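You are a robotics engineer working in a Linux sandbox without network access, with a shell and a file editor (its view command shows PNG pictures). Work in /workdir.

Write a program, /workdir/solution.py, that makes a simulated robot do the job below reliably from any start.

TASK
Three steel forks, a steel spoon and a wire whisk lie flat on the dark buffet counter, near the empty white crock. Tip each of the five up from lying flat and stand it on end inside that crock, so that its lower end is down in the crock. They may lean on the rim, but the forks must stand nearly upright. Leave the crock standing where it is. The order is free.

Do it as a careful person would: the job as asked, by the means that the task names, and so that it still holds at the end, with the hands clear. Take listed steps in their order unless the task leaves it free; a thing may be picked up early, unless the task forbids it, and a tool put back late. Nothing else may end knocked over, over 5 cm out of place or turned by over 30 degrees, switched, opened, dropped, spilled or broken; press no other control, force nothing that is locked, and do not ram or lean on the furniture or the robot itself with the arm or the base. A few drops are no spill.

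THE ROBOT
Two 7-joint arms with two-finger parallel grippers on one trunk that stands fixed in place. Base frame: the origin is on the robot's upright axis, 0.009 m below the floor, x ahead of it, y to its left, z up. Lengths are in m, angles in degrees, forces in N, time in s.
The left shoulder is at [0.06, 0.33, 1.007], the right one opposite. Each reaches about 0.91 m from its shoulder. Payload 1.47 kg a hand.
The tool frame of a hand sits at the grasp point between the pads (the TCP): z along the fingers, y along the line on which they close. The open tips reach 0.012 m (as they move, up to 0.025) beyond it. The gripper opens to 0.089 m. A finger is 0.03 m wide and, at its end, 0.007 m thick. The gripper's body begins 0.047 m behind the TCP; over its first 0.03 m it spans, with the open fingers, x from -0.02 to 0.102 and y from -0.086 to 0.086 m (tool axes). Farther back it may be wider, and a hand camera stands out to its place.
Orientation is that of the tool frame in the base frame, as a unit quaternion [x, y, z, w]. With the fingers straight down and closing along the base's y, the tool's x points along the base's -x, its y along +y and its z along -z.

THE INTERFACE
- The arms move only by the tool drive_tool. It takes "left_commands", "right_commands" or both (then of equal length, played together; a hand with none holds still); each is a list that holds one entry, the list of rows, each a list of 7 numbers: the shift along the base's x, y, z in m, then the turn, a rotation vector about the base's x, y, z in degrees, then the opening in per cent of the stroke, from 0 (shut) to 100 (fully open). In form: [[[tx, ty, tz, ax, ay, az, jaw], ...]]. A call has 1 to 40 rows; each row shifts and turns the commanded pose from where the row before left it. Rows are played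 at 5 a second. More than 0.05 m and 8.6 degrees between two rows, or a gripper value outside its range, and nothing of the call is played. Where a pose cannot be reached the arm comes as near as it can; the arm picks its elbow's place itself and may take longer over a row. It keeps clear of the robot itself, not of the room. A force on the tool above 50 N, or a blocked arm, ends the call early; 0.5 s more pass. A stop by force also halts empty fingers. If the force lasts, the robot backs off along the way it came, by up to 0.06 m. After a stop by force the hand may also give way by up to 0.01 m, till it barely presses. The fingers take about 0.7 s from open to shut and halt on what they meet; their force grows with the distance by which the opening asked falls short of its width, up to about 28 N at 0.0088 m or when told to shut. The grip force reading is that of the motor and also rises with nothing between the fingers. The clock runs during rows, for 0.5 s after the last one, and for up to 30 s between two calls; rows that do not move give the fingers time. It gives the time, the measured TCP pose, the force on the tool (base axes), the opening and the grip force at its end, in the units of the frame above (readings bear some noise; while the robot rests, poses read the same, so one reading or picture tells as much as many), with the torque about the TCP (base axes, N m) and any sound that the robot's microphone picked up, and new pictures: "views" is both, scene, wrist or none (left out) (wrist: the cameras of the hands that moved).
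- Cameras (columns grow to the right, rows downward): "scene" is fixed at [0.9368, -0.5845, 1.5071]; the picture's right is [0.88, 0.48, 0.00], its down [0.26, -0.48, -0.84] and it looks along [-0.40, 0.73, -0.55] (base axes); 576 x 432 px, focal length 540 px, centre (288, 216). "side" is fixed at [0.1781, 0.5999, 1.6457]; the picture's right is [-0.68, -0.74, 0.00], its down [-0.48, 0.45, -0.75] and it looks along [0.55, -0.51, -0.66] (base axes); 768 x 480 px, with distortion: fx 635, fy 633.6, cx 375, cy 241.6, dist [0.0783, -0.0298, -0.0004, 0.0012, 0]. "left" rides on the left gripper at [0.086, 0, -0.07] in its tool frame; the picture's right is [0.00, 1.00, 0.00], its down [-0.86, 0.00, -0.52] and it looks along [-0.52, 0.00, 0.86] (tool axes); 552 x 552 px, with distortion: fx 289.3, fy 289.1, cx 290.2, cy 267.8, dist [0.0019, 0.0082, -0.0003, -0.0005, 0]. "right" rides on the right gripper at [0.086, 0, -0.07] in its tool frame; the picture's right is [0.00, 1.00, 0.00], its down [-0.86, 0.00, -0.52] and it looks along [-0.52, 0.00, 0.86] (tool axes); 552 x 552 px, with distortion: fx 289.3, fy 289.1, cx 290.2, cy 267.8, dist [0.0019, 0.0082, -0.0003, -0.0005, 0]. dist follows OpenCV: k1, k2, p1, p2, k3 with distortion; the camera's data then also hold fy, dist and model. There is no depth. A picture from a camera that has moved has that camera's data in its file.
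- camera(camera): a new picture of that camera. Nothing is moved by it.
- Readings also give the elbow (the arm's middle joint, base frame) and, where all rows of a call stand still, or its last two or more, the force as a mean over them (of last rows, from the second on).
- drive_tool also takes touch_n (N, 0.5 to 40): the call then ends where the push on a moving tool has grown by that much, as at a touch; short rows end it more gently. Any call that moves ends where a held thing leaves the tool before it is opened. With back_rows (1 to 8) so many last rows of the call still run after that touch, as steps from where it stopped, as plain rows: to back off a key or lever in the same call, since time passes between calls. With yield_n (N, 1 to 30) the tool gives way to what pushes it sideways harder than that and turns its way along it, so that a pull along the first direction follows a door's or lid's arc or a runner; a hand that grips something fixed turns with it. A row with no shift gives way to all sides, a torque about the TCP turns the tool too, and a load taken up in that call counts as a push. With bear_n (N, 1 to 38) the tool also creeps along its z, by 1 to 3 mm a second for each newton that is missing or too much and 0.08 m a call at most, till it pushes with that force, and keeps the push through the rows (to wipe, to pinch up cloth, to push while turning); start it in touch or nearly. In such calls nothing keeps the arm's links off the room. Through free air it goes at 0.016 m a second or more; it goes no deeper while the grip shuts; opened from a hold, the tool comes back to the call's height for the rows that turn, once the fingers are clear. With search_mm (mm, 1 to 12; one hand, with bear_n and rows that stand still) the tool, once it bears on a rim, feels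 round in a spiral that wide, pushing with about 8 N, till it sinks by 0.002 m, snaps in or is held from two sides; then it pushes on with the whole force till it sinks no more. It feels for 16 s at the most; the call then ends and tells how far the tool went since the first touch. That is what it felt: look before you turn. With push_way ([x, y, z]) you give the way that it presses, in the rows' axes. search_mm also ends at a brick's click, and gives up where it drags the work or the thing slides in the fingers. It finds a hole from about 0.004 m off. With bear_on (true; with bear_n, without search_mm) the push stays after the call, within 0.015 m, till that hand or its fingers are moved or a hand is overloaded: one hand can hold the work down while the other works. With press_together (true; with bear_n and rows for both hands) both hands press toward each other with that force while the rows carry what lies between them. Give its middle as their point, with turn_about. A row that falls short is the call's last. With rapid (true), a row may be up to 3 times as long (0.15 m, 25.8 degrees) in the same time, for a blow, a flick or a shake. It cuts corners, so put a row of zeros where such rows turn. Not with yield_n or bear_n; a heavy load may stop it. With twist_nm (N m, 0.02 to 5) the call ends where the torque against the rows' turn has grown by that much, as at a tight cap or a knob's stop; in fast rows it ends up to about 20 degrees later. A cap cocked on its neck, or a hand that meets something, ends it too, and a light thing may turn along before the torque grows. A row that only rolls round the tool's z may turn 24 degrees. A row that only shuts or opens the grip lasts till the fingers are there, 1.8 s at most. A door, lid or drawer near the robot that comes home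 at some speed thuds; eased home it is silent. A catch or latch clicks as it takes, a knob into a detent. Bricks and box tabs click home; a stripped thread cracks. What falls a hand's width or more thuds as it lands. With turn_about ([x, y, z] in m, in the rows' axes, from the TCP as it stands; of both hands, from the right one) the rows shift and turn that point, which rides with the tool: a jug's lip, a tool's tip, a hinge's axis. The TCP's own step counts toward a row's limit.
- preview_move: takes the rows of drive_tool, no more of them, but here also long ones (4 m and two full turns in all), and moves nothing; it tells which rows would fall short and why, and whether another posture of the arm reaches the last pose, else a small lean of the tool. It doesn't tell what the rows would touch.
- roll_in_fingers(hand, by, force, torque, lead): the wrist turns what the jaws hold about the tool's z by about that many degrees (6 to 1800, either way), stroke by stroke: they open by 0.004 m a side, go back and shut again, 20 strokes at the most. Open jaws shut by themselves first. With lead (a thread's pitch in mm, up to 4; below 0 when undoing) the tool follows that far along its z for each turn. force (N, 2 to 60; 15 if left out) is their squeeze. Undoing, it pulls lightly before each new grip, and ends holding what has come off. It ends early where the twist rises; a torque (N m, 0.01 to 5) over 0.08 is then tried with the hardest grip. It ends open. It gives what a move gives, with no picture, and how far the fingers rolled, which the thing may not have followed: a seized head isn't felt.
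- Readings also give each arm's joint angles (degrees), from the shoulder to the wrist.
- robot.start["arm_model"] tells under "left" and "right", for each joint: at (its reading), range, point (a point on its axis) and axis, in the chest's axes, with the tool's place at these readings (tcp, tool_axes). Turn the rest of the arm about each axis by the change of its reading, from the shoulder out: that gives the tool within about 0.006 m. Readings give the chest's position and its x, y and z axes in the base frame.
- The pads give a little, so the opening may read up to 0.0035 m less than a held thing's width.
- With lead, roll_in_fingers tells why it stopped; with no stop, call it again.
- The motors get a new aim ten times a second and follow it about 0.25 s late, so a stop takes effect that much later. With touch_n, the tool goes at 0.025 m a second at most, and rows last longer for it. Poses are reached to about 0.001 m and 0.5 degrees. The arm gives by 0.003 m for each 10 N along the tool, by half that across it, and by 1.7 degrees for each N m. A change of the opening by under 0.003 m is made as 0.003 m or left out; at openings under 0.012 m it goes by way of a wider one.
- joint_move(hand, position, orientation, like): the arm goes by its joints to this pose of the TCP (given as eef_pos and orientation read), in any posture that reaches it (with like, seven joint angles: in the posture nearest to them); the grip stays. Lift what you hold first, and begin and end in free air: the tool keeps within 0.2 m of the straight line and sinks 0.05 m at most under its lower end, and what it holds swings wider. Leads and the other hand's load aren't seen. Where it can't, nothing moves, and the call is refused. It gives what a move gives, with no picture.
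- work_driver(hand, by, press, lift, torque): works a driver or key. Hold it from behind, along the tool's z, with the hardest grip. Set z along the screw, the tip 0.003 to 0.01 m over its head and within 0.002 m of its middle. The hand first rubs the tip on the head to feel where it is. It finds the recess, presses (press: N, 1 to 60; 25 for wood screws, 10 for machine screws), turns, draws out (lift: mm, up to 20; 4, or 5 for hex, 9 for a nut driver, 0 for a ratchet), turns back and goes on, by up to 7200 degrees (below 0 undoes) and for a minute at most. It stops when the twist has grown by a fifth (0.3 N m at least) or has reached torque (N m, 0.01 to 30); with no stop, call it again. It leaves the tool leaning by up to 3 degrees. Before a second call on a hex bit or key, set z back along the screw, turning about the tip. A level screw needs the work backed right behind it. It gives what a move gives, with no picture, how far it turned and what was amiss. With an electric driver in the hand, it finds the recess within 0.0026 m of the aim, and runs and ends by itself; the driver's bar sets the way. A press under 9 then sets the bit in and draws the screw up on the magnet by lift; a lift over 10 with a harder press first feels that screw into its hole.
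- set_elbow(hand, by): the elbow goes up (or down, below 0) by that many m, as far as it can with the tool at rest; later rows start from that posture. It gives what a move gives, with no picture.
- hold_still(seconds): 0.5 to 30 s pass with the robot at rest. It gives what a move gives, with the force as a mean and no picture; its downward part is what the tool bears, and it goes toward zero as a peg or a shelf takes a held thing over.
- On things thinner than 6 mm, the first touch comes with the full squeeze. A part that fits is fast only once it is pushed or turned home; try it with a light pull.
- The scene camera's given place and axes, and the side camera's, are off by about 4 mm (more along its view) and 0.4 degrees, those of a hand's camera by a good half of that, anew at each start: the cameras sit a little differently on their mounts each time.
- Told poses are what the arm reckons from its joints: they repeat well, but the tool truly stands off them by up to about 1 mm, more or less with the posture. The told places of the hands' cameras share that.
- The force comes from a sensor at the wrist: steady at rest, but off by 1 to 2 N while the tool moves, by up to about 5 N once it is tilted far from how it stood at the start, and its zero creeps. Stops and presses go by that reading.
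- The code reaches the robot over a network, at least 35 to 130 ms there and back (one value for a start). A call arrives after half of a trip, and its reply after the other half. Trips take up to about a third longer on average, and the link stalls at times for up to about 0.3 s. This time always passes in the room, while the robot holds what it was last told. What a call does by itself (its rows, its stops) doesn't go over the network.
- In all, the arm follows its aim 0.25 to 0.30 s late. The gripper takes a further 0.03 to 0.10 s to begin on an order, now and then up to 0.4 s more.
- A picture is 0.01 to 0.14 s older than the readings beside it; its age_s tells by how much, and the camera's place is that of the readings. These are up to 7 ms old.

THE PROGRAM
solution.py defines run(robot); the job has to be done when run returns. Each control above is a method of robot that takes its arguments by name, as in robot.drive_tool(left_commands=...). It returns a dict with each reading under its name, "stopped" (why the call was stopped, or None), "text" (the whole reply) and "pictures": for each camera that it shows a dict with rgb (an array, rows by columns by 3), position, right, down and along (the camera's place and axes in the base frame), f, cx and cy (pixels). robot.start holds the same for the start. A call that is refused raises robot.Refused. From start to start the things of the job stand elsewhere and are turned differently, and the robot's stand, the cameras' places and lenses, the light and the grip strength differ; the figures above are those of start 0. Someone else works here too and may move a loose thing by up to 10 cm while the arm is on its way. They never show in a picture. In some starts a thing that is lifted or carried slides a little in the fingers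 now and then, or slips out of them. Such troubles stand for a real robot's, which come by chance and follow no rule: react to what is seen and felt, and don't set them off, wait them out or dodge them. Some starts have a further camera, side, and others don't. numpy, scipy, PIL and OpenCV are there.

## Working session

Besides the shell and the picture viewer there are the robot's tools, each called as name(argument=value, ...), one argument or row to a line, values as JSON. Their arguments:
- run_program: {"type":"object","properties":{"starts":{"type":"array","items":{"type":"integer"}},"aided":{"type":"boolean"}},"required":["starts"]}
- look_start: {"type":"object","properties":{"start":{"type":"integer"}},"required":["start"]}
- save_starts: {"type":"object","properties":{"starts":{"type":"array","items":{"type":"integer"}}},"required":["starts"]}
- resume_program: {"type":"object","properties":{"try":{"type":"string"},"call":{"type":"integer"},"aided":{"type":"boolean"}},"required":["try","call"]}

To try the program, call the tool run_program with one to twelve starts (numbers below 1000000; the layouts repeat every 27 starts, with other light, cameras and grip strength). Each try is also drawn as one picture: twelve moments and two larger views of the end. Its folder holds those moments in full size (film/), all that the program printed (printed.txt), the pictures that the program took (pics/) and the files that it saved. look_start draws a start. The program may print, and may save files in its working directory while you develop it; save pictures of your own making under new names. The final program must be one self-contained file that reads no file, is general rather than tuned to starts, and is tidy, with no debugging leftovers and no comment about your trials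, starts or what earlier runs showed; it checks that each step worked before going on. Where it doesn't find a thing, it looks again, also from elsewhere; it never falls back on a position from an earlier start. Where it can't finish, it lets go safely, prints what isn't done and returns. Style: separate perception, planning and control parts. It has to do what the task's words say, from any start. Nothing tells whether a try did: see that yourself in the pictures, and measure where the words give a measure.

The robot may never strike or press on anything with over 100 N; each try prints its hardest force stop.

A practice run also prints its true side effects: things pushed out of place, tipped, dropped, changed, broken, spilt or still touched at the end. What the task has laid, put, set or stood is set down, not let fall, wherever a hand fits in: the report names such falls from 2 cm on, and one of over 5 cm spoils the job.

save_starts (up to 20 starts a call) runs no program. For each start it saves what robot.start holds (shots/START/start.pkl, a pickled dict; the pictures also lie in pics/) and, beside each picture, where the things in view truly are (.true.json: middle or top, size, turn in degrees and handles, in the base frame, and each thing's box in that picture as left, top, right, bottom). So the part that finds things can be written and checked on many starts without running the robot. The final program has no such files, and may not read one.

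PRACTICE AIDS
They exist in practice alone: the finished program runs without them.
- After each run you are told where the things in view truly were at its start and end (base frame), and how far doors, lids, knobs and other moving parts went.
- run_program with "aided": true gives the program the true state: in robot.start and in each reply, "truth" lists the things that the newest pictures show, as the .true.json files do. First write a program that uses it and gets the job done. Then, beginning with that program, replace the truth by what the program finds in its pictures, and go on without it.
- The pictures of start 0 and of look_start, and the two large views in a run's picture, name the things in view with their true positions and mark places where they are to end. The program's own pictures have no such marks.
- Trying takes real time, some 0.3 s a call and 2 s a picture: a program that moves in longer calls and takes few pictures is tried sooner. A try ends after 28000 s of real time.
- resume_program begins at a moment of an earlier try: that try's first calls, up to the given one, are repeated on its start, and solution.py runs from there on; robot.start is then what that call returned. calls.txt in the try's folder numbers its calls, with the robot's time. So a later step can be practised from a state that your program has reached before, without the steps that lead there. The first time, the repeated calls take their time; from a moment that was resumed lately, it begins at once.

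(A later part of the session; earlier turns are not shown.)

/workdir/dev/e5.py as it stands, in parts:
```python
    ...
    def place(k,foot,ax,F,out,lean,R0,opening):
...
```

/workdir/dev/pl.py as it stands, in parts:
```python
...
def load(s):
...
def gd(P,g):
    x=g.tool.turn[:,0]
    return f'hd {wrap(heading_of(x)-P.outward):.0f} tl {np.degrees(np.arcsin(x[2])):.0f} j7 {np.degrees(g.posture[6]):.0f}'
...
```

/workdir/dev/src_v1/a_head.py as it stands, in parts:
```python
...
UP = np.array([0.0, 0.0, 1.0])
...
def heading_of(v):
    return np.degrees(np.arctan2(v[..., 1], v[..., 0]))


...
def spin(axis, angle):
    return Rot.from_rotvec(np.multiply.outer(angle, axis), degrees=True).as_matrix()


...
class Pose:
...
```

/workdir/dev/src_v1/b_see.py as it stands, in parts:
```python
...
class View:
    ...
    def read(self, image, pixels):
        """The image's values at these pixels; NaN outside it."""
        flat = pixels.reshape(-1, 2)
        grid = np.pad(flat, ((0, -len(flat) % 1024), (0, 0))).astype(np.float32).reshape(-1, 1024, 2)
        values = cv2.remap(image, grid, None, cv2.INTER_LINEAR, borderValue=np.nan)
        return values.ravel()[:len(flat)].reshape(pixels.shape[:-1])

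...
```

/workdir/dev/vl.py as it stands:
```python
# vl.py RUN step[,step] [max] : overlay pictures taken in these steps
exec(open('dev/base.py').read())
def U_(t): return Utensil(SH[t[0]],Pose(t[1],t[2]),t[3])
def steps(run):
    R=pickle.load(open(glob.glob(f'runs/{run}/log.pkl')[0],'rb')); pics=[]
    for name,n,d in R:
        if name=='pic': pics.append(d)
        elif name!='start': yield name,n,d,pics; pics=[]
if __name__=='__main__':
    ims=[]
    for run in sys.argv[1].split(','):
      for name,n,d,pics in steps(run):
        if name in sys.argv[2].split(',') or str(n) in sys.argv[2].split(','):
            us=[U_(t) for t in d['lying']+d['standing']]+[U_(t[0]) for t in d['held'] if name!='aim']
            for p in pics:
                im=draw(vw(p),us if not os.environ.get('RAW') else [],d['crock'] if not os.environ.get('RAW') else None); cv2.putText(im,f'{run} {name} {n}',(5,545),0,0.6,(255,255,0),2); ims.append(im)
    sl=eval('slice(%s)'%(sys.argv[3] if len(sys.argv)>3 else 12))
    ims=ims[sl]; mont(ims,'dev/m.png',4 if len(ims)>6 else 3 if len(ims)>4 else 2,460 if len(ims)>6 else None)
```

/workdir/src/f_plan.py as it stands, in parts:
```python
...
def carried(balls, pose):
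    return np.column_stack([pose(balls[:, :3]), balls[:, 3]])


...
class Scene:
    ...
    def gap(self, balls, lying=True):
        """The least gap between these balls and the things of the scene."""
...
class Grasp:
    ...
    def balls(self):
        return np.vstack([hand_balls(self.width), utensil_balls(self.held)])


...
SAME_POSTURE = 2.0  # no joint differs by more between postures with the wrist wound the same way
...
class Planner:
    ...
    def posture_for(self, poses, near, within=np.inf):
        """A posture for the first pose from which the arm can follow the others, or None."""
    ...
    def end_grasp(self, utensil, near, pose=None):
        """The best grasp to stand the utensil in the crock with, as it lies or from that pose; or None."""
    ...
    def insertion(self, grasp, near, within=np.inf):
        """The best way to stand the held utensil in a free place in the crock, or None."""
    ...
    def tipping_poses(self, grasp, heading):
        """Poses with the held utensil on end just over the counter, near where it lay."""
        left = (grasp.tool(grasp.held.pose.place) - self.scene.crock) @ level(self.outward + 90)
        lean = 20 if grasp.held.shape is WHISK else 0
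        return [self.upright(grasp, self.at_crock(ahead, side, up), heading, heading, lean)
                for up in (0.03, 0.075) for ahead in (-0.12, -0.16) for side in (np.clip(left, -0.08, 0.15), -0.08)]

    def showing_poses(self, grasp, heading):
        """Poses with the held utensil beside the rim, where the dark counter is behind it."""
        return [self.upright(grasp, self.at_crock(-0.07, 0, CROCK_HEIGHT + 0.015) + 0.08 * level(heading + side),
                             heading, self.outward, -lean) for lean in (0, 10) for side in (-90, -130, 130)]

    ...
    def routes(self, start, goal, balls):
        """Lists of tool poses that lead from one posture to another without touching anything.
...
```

View /workdir/dev/m.png

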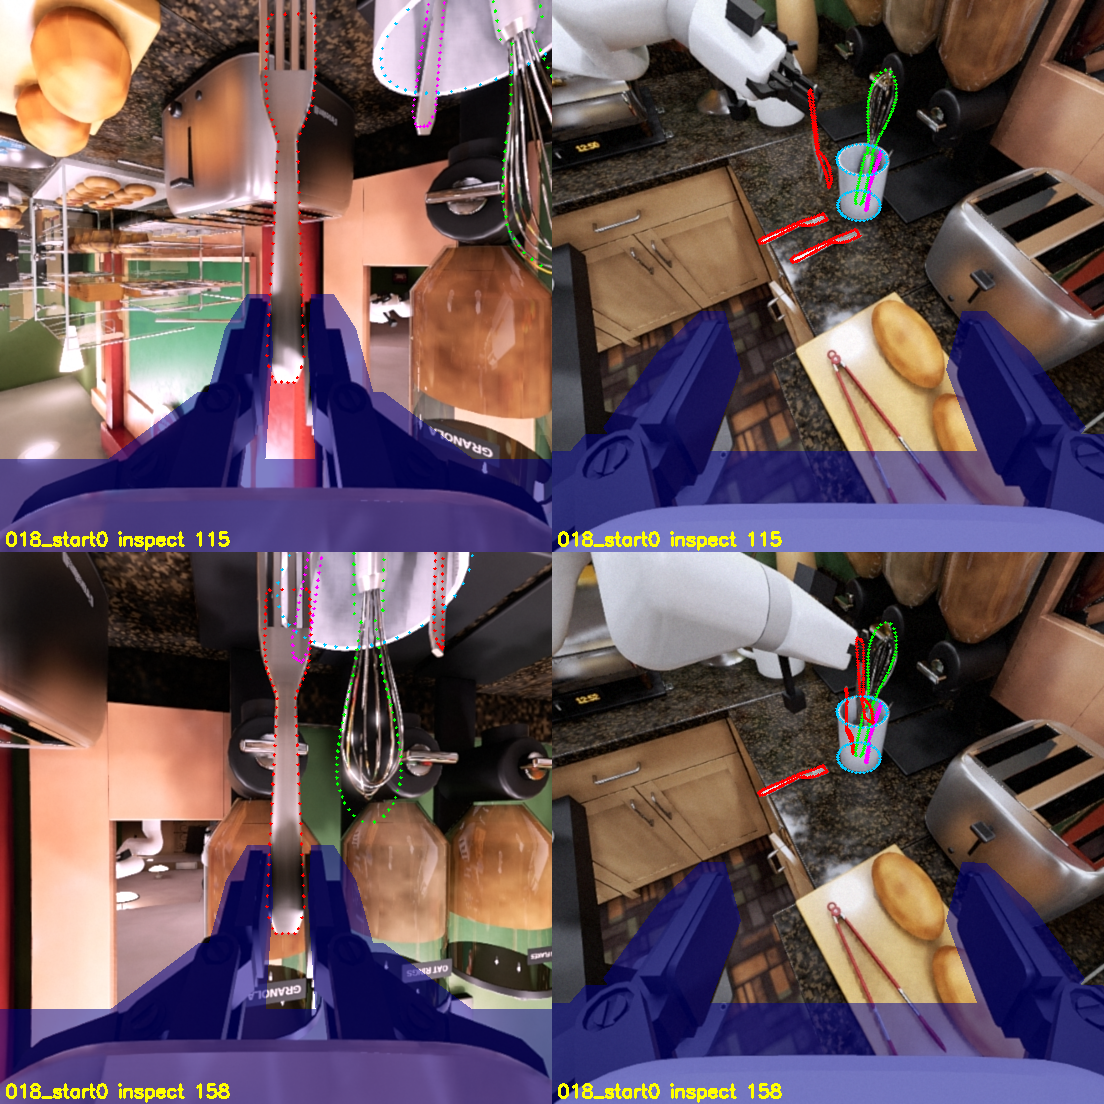

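```bash
cd /workdir && cat > dev/p1.py <<'E'
exec(open('dev/pl.py').read().split("if __name__")[0])
P=load(16); sc=P.scene; sc.crock=np.array([0.7867,0.3063,0.855]); sp=sc.lying.pop(0); w=sc.lying[0]; w.pose=Pose(np.array([0.681,0.557,0.855]),spin(UP,40))
near=np.radians([-48,-40,65,127,38,38,-1])
g=P.end_grasp(w,near); print(gd(P,g)); sc.lying.remove(w)
I=P.insertion(g,g.posture); print(P.dbg,np.degrees(I.posture).round())
h=heading_of(I.way_in[0].turn[:,2]); q=np.radians([-25,33,-6,95,-74,-54,53])
for p in P.tipping_poses(g,h)+P.showing_poses(g,h):
    goal=P.posture_for([p],I.posture,SAME_POSTURE)
    print(p.place.round(3),round(sc.gap(carried(g.balls(),p)),3),goal is not None and np.degrees(goal).round(),goal is not None and len(list(P.routes(q,goal,g.balls()))))
E
python3 dev/p1.py; grep PREVIEW runs/018*/printed.txt | cut -c1-330 | head -4
```

```text
hd 42 tl 10 j7 21
[-135, -20, 45, 18, 0] [-35.  34.  33.  96. -46. -43.  20.]
[0.723 0.439 1.06 ] 0.026 [-43.  34.  17.  96. -82. -45.  50.] 6
[0.716 0.21  1.06 ] 0.019 [ -9.  20.  10. 121. -32. -39.  17.] 6
[0.683 0.441 1.06 ] 0.026 [-50.  28.  22. 107. -79. -47.  44.] 6
[0.676 0.211 1.06 ] 0.014 [ -8.  14.   9. 130. -30. -42.  16.] 6
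[0.723 0.439 1.105] 0.071 [-40.  31.  13.  90. -88. -46.  62.] 6
[0.716 0.21  1.105] 0.063 [-12.  16.  12. 118. -39. -33.  25.] 6
[0.683 0.441 1.105] 0.071 [-47.  24.  18. 101. -85. -47.  56.] 6
[0.676 0.211 1.105] 0.059 [ -7.   9.   6. 127. -38. -37.  26.] 6
[0.68  0.237 1.189] 0.065 False False
[0.639 0.274 1.189] 0.085 False False
[0.685 0.387 1.189] 0.065 False False
[0.648 0.238 1.185] 0.065 False False
[0.607 0.275 1.185] 0.086 False False
[0.653 0.388 1.185] 0.065 False False
```

```bash
cd /workdir && RAW=1 python3 dev/vl.py 018_start4 confirm 9,15
```

```text
(no output)
```

View /workdir/dev/m.png

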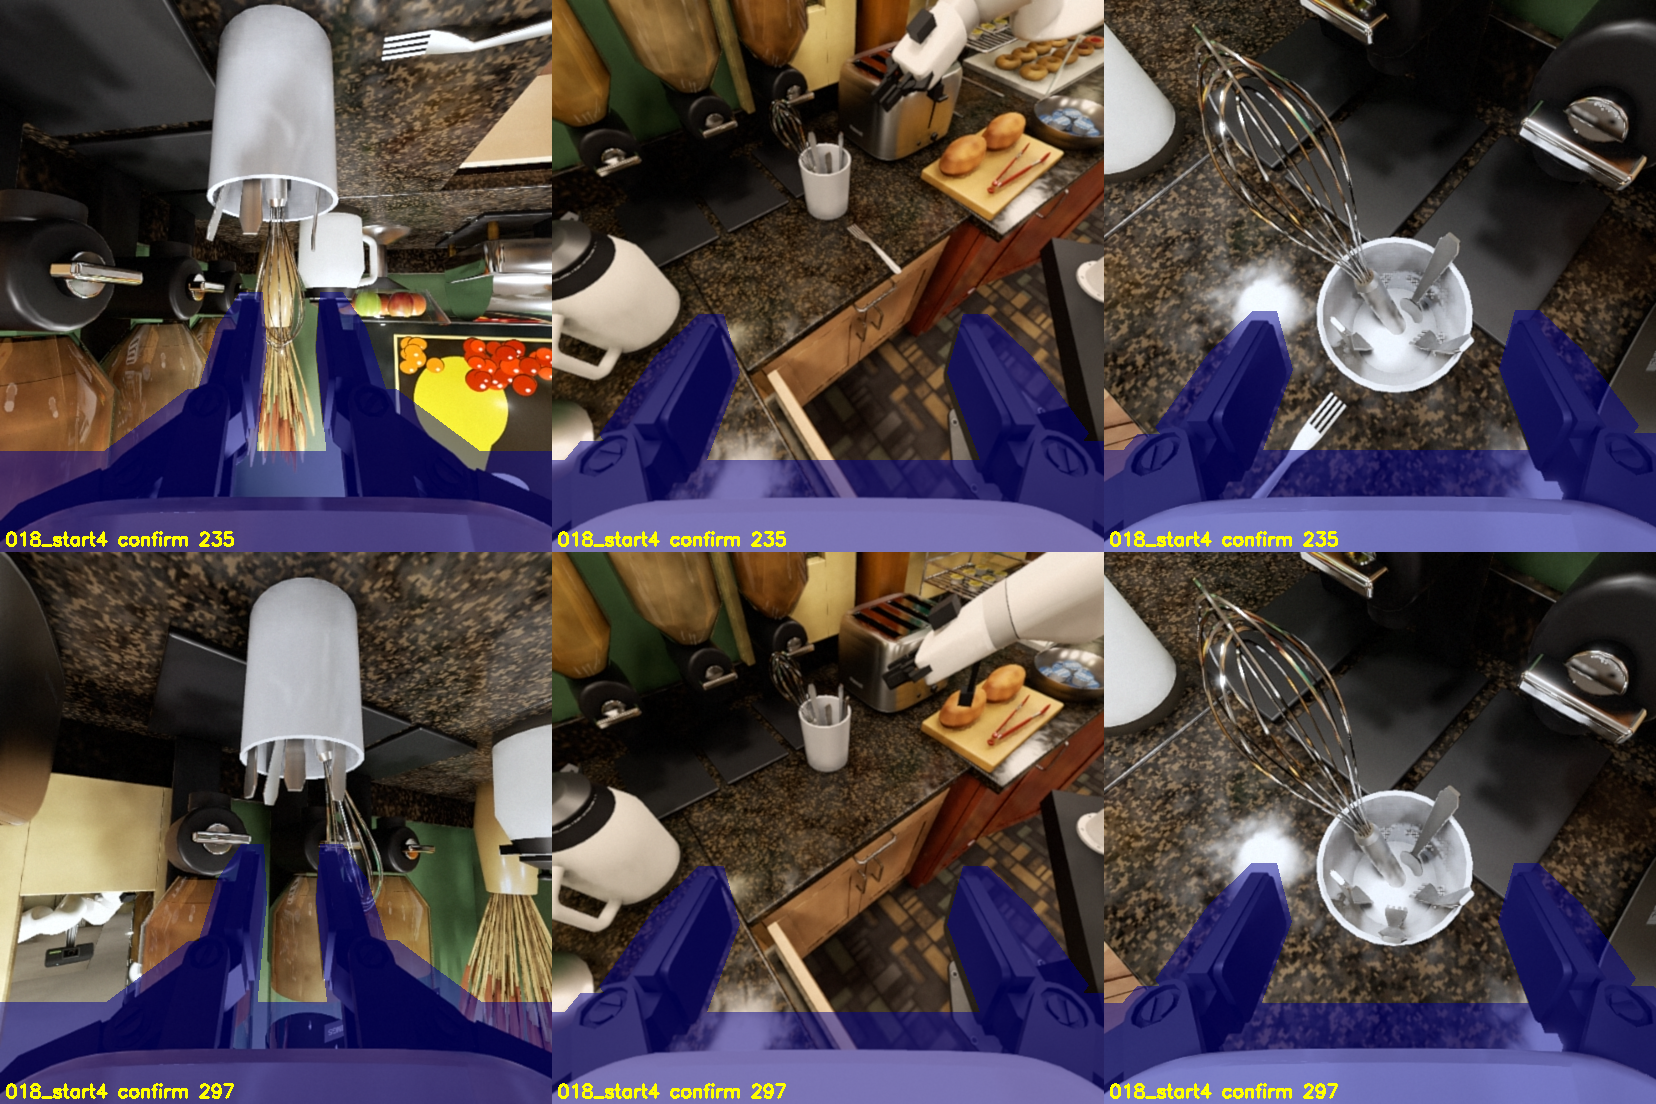

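```bash
cd /workdir && wc -l src/*.py && cat src/a_head.py src/b_see.py
```

```text
  123 src/a_head.py
  125 src/b_see.py
  158 src/c_find.py
   71 src/e_kin.py
  313 src/f_plan.py
  285 src/g_act.py
 1075 total
"""Stands three forks, a spoon and a whisk on end in the cutlery crock.

One arm finds the things with its hand camera, takes each by the end nearest to it, tips it up
just over the counter and lowers it into the crock until it feels the bottom. The spoon and the
whisk lean on the far rim. The forks go in last, with their feet close to the near wall, which
keeps them nearly upright. Lengths are in m and angles in degrees, joint angles in radians.
"""
import itertools
from dataclasses import dataclass, replace

import cv2
import numpy as np
from scipy import ndimage
from scipy.interpolate import interp1d
from scipy.spatial.distance import cdist
from scipy.spatial.transform import Rotation as Rot, Slerp

# ======================================================================================
# Geometry and the shapes of the things
# ======================================================================================

UP = np.array([0.0, 0.0, 1.0])
CROCK_RADIUS, CROCK_BORE, CROCK_HEIGHT, CROCK_FLOOR = 0.0545, 0.049, 0.135, 0.006


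def unit(v):
    return v / np.linalg.norm(v, axis=-1, keepdims=True)


def level(heading):
    """The level unit vector(s) of that heading."""
    a = np.radians(heading)
    return np.stack([np.cos(a), np.sin(a), np.zeros_like(a)], -1)


def heading_of(v):
    return np.degrees(np.arctan2(v[..., 1], v[..., 0]))


def wrap(angle):
    return (angle + 180) % 360 - 180


def spin(axis, angle):
    return Rot.from_rotvec(np.multiply.outer(angle, axis), degrees=True).as_matrix()


def tool_turn(heading, tilt, roll=0.0):
    """Tool axes with the fingers tilted up from straight down; at roll 0 the camera is on top."""
    return spin(UP, heading) @ spin([0, 1, 0], -tilt) @ np.diag([1.0, -1, -1]) @ spin(UP, roll)


@dataclass
class Pose:
    place: np.ndarray
    turn: np.ndarray

    def __call__(self, points):
        return np.asarray(points) @ self.turn.T + self.place

    def __matmul__(self, other):
        return Pose(self(other.place), self.turn @ other.turn)

    def inverse(self):
        return Pose(-self.place @ self.turn, self.turn.T)

    def moved(self, shift):
        return Pose(self.place + shift, self.turn)

    def twist_to(self, other):
        return Rot.from_matrix(other.turn @ self.turn.T).as_rotvec(degrees=True)



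@dataclass(eq=False)
class Shape:
    """A utensil as it lies: x runs from the handle's end to the head, z is up from the counter."""
    name: str
    x: list
    half_widths: list
    heights: list

    def half_width(self, x):
        return np.interp(x, self.x, self.half_widths)

    def slope(self, x):
        return (self.half_width(x + 0.001) - self.half_width(x - 0.001)) / 0.002

    def spine(self, x):
        return np.stack([x, np.zeros_like(x), np.interp(x, self.x, self.heights)], -1)

    def stations(self, count):
        return np.linspace(self.x[0] + 0.002, self.x[-1] - 0.002, count)


FORK = Shape("fork", [-0.085, -0.076, 0.0155, 0.036, 0.052, 0.085],
             [0.0045, 0.0078, 0.004, 0.010, 0.0117, 0.0112],
             [0.002, 0.002, 0.0125, 0.0055, 0.0025, 0.003])
SPOON = Shape("spoon", [-0.083, -0.073, 0.018, 0.040, 0.047, 0.061, 0.073, 0.081, 0.083],
              [0.0045, 0.008, 0.004, 0.006, 0.0125, 0.0175, 0.0165, 0.0105, 0.007],
              [0.002, 0.003, 0.013, 0.0055, 0.007, 0.007, 0.007, 0.008, 0.008])
WHISK = Shape("whisk", [-0.144, -0.133, -0.019, -0.015, 0.020, 0.060, 0.085, 0.105, 0.125, 0.138, 0.144],
              [0.005, 0.010, 0.010, 0.005, 0.011, 0.022, 0.0265, 0.027, 0.021, 0.012, 0.002],
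              [0.009, 0.010, 0.018, 0.018, 0.020, 0.023, 0.025, 0.026, 0.028, 0.029, 0.029])


@dataclass(eq=False)
class Utensil:
    shape: Shape
    pose: Pose
    score: float = 0.0

    def at(self, x):
        return self.pose(self.shape.spine(x))

    def spine(self, count=15):
        return self.at(self.shape.stations(count))

    def overlap(self, other):
        """The share of its length that runs within the other utensil."""
        gaps = np.linalg.norm(self.spine()[:, None] - other.spine(40), axis=2)
        return (gaps < other.shape.half_width(other.shape.stations(40)) + 0.005).any(1).mean()

# ======================================================================================
# Perception
# ======================================================================================

class View:
    """One picture with its camera. Steel and white glaze are bright in its darkest colour."""

    def __init__(self, picture, tool=None, opening=None):
        self.origin = np.array(picture["position"], float)
        self.axes = np.array([picture[k] for k in ("right", "down", "along")], float)
        self.focal = np.array([picture["f"], picture.get("fy", picture["f"])])
        self.centre = np.array([picture["cx"], picture["cy"]]) - 0.5
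        self.dist = picture.get("dist", np.zeros(5))
        rgb = picture["rgb"].astype(np.float32)
        darkest = rgb.min(2)
        white = rgb[darkest >= np.percentile(darkest, 95)].mean(0)
        self.shine, self.grey = (rgb / white).min(2), (rgb / white).mean(2)
        self.clear = np.ones(darkest.shape, np.uint8)
        if tool is not None:
            self.hide_gripper(tool, opening)
        self.blurred, self.streaks = {}, {}

    def project(self, points):
        local = (points - self.origin) @ self.axes.T
        x, y = np.clip(np.moveaxis(local[..., :2] / np.maximum(local[..., 2:], 1e-4), -1, 0), -1.3, 1.3)
        k1, k2, p1, p2, k3 = self.dist
        r = x * x + y * y
        gain = 1 + r * (k1 + r * (k2 + r * k3))
        bent = [x * gain + 2 * p1 * x * y + p2 * (r + 2 * x * x),
                y * gain + 2 * p2 * x * y + p1 * (r + 2 * y * y)]
        return np.stack(bent, -1) * self.focal + self.centre

    def hide(self, points):
        """Leaves the outline round these points out of all later readings."""
        cv2.fillConvexPoly(self.clear, cv2.convexHull(self.project(points).round().astype(np.int32)), 0)
        self.blurred, self.streaks = {}, {}

    def hide_gripper(self, tool, opening):
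        pad, tip = opening / 2, 0.026 - 1.6 * opening ** 2
        finger = [(pad, tip), (pad + 0.009, tip), (pad + 0.014, tip - 0.02), (pad + 0.014, -0.03), (pad, -0.03)]
        knuckle = [(pad, tip - 0.045), (pad + 0.017, tip - 0.045), (0.055 + pad / 2, -0.056), (pad, -0.06)]
        for side, part in itertools.product((-1, 1), (finger, knuckle)):
            self.hide(tool([(x, side * y, z) for x in (-0.016, 0.016) for y, z in part]))
        self.clear[int(self.project(tool([0.022, 0, -0.039]))[1]):] = 0

    def read(self, image, pixels):
        """The image's values at these pixels; NaN outside it."""
        flat = pixels.reshape(-1, 2)
        grid = np.pad(flat, ((0, -len(flat) % 1024), (0, 0))).astype(np.float32).reshape(-1, 1024, 2)
        values = cv2.remap(image, grid, None, cv2.INTER_LINEAR, borderValue=np.nan)
        return values.ravel()[:len(flat)].reshape(pixels.shape[:-1])

    def brightness(self, points, blur=0.7):
        """The shine at these places in the room; NaN where they are not seen."""
        if blur not in self.blurred:
            self.blurred[blur] = np.where(self.clear, cv2.GaussianBlur(self.shine, (0, 0), blur), np.nan)
        return self.read(self.blurred[blur], self.project(points))

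    def grain(self, points, along, across, blur):
        """From 1 where the picture's streaks run along at these places, to -1 where they run across."""
        if blur not in self.streaks:
            rows, columns = np.gradient(np.log(cv2.GaussianBlur(self.grey, (0, 0), 0.7) + 0.05))
            self.streaks[blur] = [np.where(self.clear, cv2.GaussianBlur(product, (0, 0), blur), np.nan)
                                  for product in (columns * columns, columns * rows, rows * rows)]
        pixels = self.project(points)
        xx, xy, yy = (self.read(image, pixels) for image in self.streaks[blur])
        changes = []
        for way in (along, across):
            x, y = np.moveaxis(self.project(points + 0.001 * way) - pixels, -1, 0)
            changes.append((xx + 2e-4) * x * x + 2 * xy * x * y + (yy + 2e-4) * y * y + 1e-12)
        return (changes[1] - changes[0]) / (changes[1] + changes[0])


def climb(score, guess, spread, rounds=10, count=160):
    """Cross-entropy search for the parameters of highest score; gives them and their score."""
    random = np.random.default_rng(0)
    best = mean = np.array(guess, float)
    cover = np.diag(np.square(spread))
    for _ in range(rounds):
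        trials = np.vstack([best, random.multivariate_normal(mean, cover, count)])
        scores = score(trials)
        elite = trials[np.argsort(-scores)[:count // 8]]
        best, mean, cover = elite[0], elite.mean(0), 0.25 * cover + 0.75 * np.cov(elite.T)
    return best, scores.max()


def crock_contrast(view, bases, gap, count):
    """For each place of the crock's base: how well its white outline shows in the view."""
    away = heading_of(bases - view.origin)[:, None]
    spread = np.linalg.norm((bases - view.origin)[:, :2], axis=1)[:, None]
    flank = 90 + np.degrees(np.arcsin(np.minimum(1, CROCK_RADIUS / spread)))
    share = np.concatenate([np.linspace(-1, 1, 2 * count), np.ones(count), -np.ones(count)])
    height = np.concatenate([np.ones(2 * count), np.tile(np.linspace(0.2, 0.9, count), 2)])
    outward = level(away + flank * share)
    points = bases[:, None] + CROCK_RADIUS * outward + CROCK_HEIGHT * height[:, None] * UP
    rim = slice(0, 2 * count)
    outward[:, rim] = unit(np.cross(points[:, rim] - view.origin, np.cross(UP, outward[:, rim])))
    step = view.brightness(points - gap * outward) - view.brightness(points + gap * outward)
    return np.nan_to_num(np.tanh(step / 0.4)).mean(1)


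def find_crock(views):
    """Searches the space before the robot; gives the middle of the crock's base, or None."""
    bases = np.mgrid[0.4:1.1:0.01, -0.9:0.9:0.01, 0.76:0.95:0.015].reshape(3, -1).T
    ring = np.vstack([0.03 * level(np.arange(0, 360, 60)) + z * UP for z in (0.03, 0.07, 0.11)])
    bases = bases[sum(v.brightness(bases + 0.07 * UP, 2.0) > 0.4 for v in views) >= 2]
    if not len(bases):
        return None

    def shown(bases, gap):
        return np.array([crock_contrast(v, bases, gap, 5) * (v.brightness(bases[:, None] + ring) > 0.35).mean(1)
                         for v in views])

    guess = bases[np.argmax(shown(bases, 0.012).sum(0))]
    base, _ = climb(lambda b: shown(b, 0.008).sum(0), guess, [0.008] * 3)
    return base if shown(base[None], 0.008).max() > 0.5 else None


def fit_crock(views, base, reach=0.01, rise=1e-6):
    """Refines the crock's place within about that reach and rise; gives it and how well it shows."""
    for gap, spread in ((max(reach / 3, 0.005), [reach, reach, rise]), (0.0015, [0.003, 0.003, rise / 2])):
        base, score = climb(lambda b: sum(crock_contrast(v, b, gap, 15) for v in views), base, spread)
    return base, score / len(views)
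```

```bash
cd /workdir && cat src/c_find.py src/e_kin.py
```

```text
CELL = 0.0025


def mean_seen(values, axis=0):
    return np.nansum(values, axis) / np.maximum(np.isfinite(values).sum(axis), 1)


def outline(shape, count):
    """Points on the edge of a fork or spoon, and the outward directions there."""
    x = shape.stations(count)
    points, outward = [], []
    for side in (-1, 1):
        points.append(shape.spine(x) + np.outer(shape.half_width(x), [0, side, 0]))
        outward.append(unit(np.outer(-shape.slope(x), [1, 0, 0]) + [0, side, 0]))
        end = side * shape.x[-1]
        points.append(shape.spine(end) + np.outer([-0.85, -0.28, 0.28, 0.85], [0, shape.half_width(end), 0]))
        outward.append(np.tile([side, 0, 0], (4, 1)))
    return np.vstack(points), np.vstack(outward)


def flatware_likeness(shape, views, places, turns, coarse, either_way=False):
    """For each pose: how clearly the outline shows, as brighter than the ground or either way."""
    points, outward = outline(shape, 30)
    gap, blur = (0.003, 1.5) if coarse else (0.001, 0.7)
    inner, outer = (places[:, None] + (points + g * outward) @ turns.transpose(0, 2, 1) for g in (-gap, gap))
    steps = np.array([np.log((v.brightness(inner, blur) + 0.1) / (v.brightness(outer, blur) + 0.1)) for v in views])
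    return mean_seen(np.tanh((np.abs(steps) if either_way else steps) / 0.6)).mean(1)


def whisk_probes():
    """Stations along the whisk, offsets across it, the directions of the grain there, and weights."""
    def patch(x, shares, weight, fan=0, margin=0.0, angle=0.0):
        x, share = (a.ravel() for a in np.meshgrid(x, shares))
        return [x, share * (WHISK.half_width(x) + margin),
                angle + fan * np.degrees(np.arctan(share * WHISK.slope(x))), np.full(len(x), weight / len(x))]

    handle, wires = np.linspace(-0.127, -0.027, 10), np.linspace(-0.005, 0.14, 20)
    return np.hstack([patch(handle, [-0.9, -0.3, 0.3, 0.9], 0.4),
                      patch(handle, [-1, 1], -0.4, margin=0.008),
                      patch([-0.133, -0.018, 0.141], [-0.5, 0.5], 0.06, angle=90),
                      patch(wires, [-0.95, -0.6, 0.6, 0.95], 1.3, fan=1),
                      patch(wires, [-0.95, -0.6, 0.6, 0.95], -0.8, fan=-1),  # a straight edge does not fan out
                      patch(wires, [-1, 1], -0.5, fan=1, margin=0.008)])


def whisk_likeness(views, places, turns, coarse):
    """For each pose: how well the pictures' grain follows the handle and wires, and only them."""
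    x, offset, angle, weight = whisk_probes()
    cos, sin, _ = level(angle).T[..., None]
    spine, axis = places[:, None] + WHISK.spine(x) @ turns.transpose(0, 2, 1), turns[:, None, :, 0]
    grains = []
    for view in views:
        sideways = unit(np.cross(axis, places[:, None] - view.origin))
        grains.append(view.grain(spine + offset[:, None] * sideways, cos * axis + sin * sideways,
                                 cos * sideways - sin * axis, 3.0 if coarse else 1.5))
    return mean_seen(np.array(grains)) @ weight


def fit_utensil(guess, views, spread, pivot=0.0, either_way=False):
    """Refines a pose by shifts and turns of about that spread, in its own axes at that station."""
    shape, centre = guess.shape, guess.shape.spine(pivot)

    def poses(changes):
        turns = guess.pose.turn @ Rot.from_rotvec(changes[:, 3:], degrees=True).as_matrix()
        return guess.pose(centre + changes[:, :3]) - turns @ centre, turns

    def likeness(steps, coarse):
        if shape is WHISK:
            return whisk_likeness(views, *poses(steps * spread), coarse)
        return flatware_likeness(shape, views, *poses(steps * spread), coarse, either_way)

    best = np.zeros(6)
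    for coarse, width in ((True, 1.0), (False, 0.3)):
        best, _ = climb(lambda s: likeness(s, coarse) - 0.004 * (s ** 2).sum(1), best, [width] * 6, 7)
    places, turns = poses(best[None] * spread)
    return Utensil(shape, Pose(places[0], turns[0]), likeness(best[None], shape is not WHISK)[0])


def scan(shape, grid, plans, probes, weights):
    """Slides and turns probes over plans of the counter; gives the poses of highest weighted sum."""
    half = int(np.abs(probes).max() / CELL) + 5
    axes = unit(np.array([grid[1, 0], grid[0, 1]]) - grid[0, 0])
    headings, scores = np.arange(0, 360, 4.0), []
    for heading in headings:
        cells = tuple((axes @ spin(UP, heading) @ probes.T / CELL).round().astype(int) + half)
        scores.append(0)
        for plan, weight in zip(plans, weights(heading)):
            kernel = np.zeros((2 * half + 1,) * 2, np.float32)
            np.add.at(kernel, cells, weight)
            scores[-1] += cv2.filter2D(plan.astype(np.float32), -1, kernel, borderType=cv2.BORDER_CONSTANT)
    top, which = np.max(scores, 0), np.argmax(scores, 0)
    peaks = sorted(zip(*np.nonzero(top == ndimage.maximum_filter(top, 7))), key=lambda cell: -top[cell])
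    return distinct(Utensil(shape, Pose(grid[p], spin(UP, headings[which[p]])), top[p]) for p in peaks[:60])


def distinct(utensils):
    """Of utensils that lie in one place, keeps the one that shows best."""
    kept = []
    for utensil in sorted(utensils, key=lambda u: -u.score):
        if all(utensil.overlap(other) < 0.35 for other in kept):
            kept.append(utensil)
    return kept


def plan_grid(middle, heading, near, far, half_width):
    """Places on the counter in rows across that heading."""
    return middle + np.moveaxis(np.mgrid[near:far:CELL, -half_width:half_width:CELL], 0, -1) @ spin(UP, heading).T[:2]


def plan_grain(views, grid):
    """The grain at these places, along the base's x and along its diagonal."""
    return [mean_seen(np.array([v.grain(grid, level(a), level(a + 90), 2.0) for v in views])) for a in (0.0, 45.0)]


def find_counter(views, crock):
    """The pose of the counter's front edge before the crock; its x points into the counter."""
    edges = []
    for heading in heading_of(crock) + np.arange(-36, 37, 1.5):
        grid = plan_grid(crock, heading, -0.4, -0.12, 0.3)[:, ::4]
        grains = [v.grain(grid, level(heading + 90), level(heading), 1.5) for v in views]
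        streaks = np.nan_to_num(np.fmin.reduce(grains)).mean(1)
        edges.append((streaks.max(), Pose(grid[streaks.argmax()].mean(0), spin(UP, heading))))
    return max(edges, key=lambda edge: edge[0])[1]


LYING = np.array([0.008, 0.003, 0.003, 0, 0, 3])


def search_grid(counter):
    return plan_grid(counter.place, heading_of(counter.turn[:, 0]), -0.06, 0.44, 0.55)


def on_counter(utensil, counter):
    return counter.inverse()(utensil.pose.place)[0] > 0.005


def find_flatware(views, counter):
    """What looks like a fork or spoon lying on the counter, the clearest first."""
    grid = search_grid(counter)
    dimmest = np.fmin.reduce([v.brightness(grid + 0.006 * UP) for v in views])  # glare is not in all views
    points, outward = outline(FORK, 30)
    seeds = scan(FORK, grid, [np.nan_to_num(np.log((dimmest + 0.1) / 0.3))],
                 np.vstack([points - 0.003 * outward, points + 0.005 * outward]),
                 lambda heading: [np.repeat([1, -1], len(points)) / len(points)])
    seeds = [seed for seed in seeds if seed.score > 0.3 and on_counter(seed, counter)][:7]
    return distinct(fit_utensil(Utensil(shape, seed.pose @ Pose(np.zeros(3), spin(UP, way))), views, LYING * 1.5)
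                    for seed in seeds for shape in (FORK, SPOON) for way in (0, 180))


def find_whisk(views, counter):
    """What looks like the whisk lying on the counter, the clearest first."""
    grid = search_grid(counter)
    x, offset, angle, weight = whisk_probes()
    seeds = scan(WHISK, grid, plan_grain(views, grid + 0.02 * UP), np.column_stack([x, offset, 0 * x]),
                 lambda heading: level(2 * (heading + angle)).T * weight)
    return distinct(fit_utensil(seed, views, LYING) for seed in seeds[:4] if on_counter(seed, counter))


# ======================================================================================
# Planning
# ======================================================================================

class Kinematics:
    """Forward and inverse kinematics of one arm, for many postures at once (radians)."""

    def __init__(self, start, side):
        model = start["arm_model"][side]
        chest, axes = np.array(start["chest position"]), np.array(start["chest axes"])
        self.at = np.radians(model["at"])
        low, high = np.array(model["range"]).T
        self.low = np.radians(np.maximum(low + 10, [-180, -180, -180, -180, -115, -52, -180]))
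        self.high = np.radians(np.minimum(high - 10, [180, 180, 180, 180, 115, 180, 180]))
        self.points = chest + np.array(model["point"]) @ axes
        self.axes = np.array(model["axis"]) @ axes
        self.axes /= np.linalg.norm(self.axes, axis=1, keepdims=True)
        self.tcp = chest + np.array(model["tcp"]) @ axes
        self.tool = Rot.from_matrix((np.array(model["tool_axes"]) @ axes).T).as_matrix()
        self.shoulder = self.points[0]
        self.cross = np.array([np.cross(np.eye(3), a) for a in self.axes])

    def forward(self, q):
        """TCP places, tool axes, joint places and joint axes for the postures q (n x 7)."""
        turn, shift = np.tile(np.eye(3), (len(q), 1, 1)), np.zeros((len(q), 3))
        points, axes = [], []
        for point, axis, k, angle in zip(self.points, self.axes, self.cross, (q - self.at).T):
            points.append(turn @ point + shift)
            axes.append(turn @ axis)
            angle = angle[:, None, None]
            turn = turn @ (np.eye(3) + np.sin(angle) * k + (1 - np.cos(angle)) * (k @ k))
            shift = points[-1] - turn @ point
        return turn @ self.tcp + shift, turn @ self.tool, np.stack(points, 1), np.stack(axes, 1)

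    def descend(self, q, place, turn, steps, relax=0.0, lever=0.25):
        """Damped least squares toward a pose; relax draws the elbow up, lever weighs the turn."""
        for step in range(steps + 1):
            tcp, tool, points, axes = self.forward(q)
            twist = Rot.from_matrix(turn @ tool.transpose(0, 2, 1)).as_rotvec()
            error = np.hstack([place - tcp, lever * twist])
            if step == steps:
                return q, np.linalg.norm(error, axis=1)
            jac = np.concatenate([np.cross(axes, tcp[:, None] - points), lever * axes], 2)
            wish = -relax * (step < steps - 6) * self.strain_slope(q)
            rest = error - np.einsum("nji,nj->ni", jac, wish)
            normal = jac.transpose(0, 2, 1) @ jac + 2e-4 * np.eye(6)
            change = wish + (jac @ np.linalg.solve(normal, rest[..., None]))[..., 0]
            change /= np.maximum(1, np.abs(change).max(1, keepdims=True) / 0.4)
            q = np.clip(q + change, self.low, self.high)

    EASE = np.array([0.0, 0.0, 0.6, 0.0, 0.25, 0.0, 0.0])

    def overshoot(self, q):
        return q - np.clip(q, self.low + 0.3, self.high - 0.3)

    def strain(self, q):
        return (self.EASE * q**2 + 4 * self.overshoot(q)**2).sum(-1)

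    def strain_slope(self, q):
        return self.EASE * q + 4 * self.overshoot(q)

    def postures(self, place, turn):
        """Postures that reach the pose, the easiest first."""
        d = place - self.shoulder
        heading = np.arctan2(d[1], d[0]) * np.sign(self.axes[0][2])
        seeds = np.array([[heading, 0.3, 0, 1.8, q5, 0.5, q7] for q5 in (-1, 0, 1) for q7 in (-2.2, 0, 2.2)])
        q, error = self.descend(seeds, place, turn, 40, 0.3)
        q = q[error < 5e-4]
        return q[np.argsort(self.strain(q))]
```

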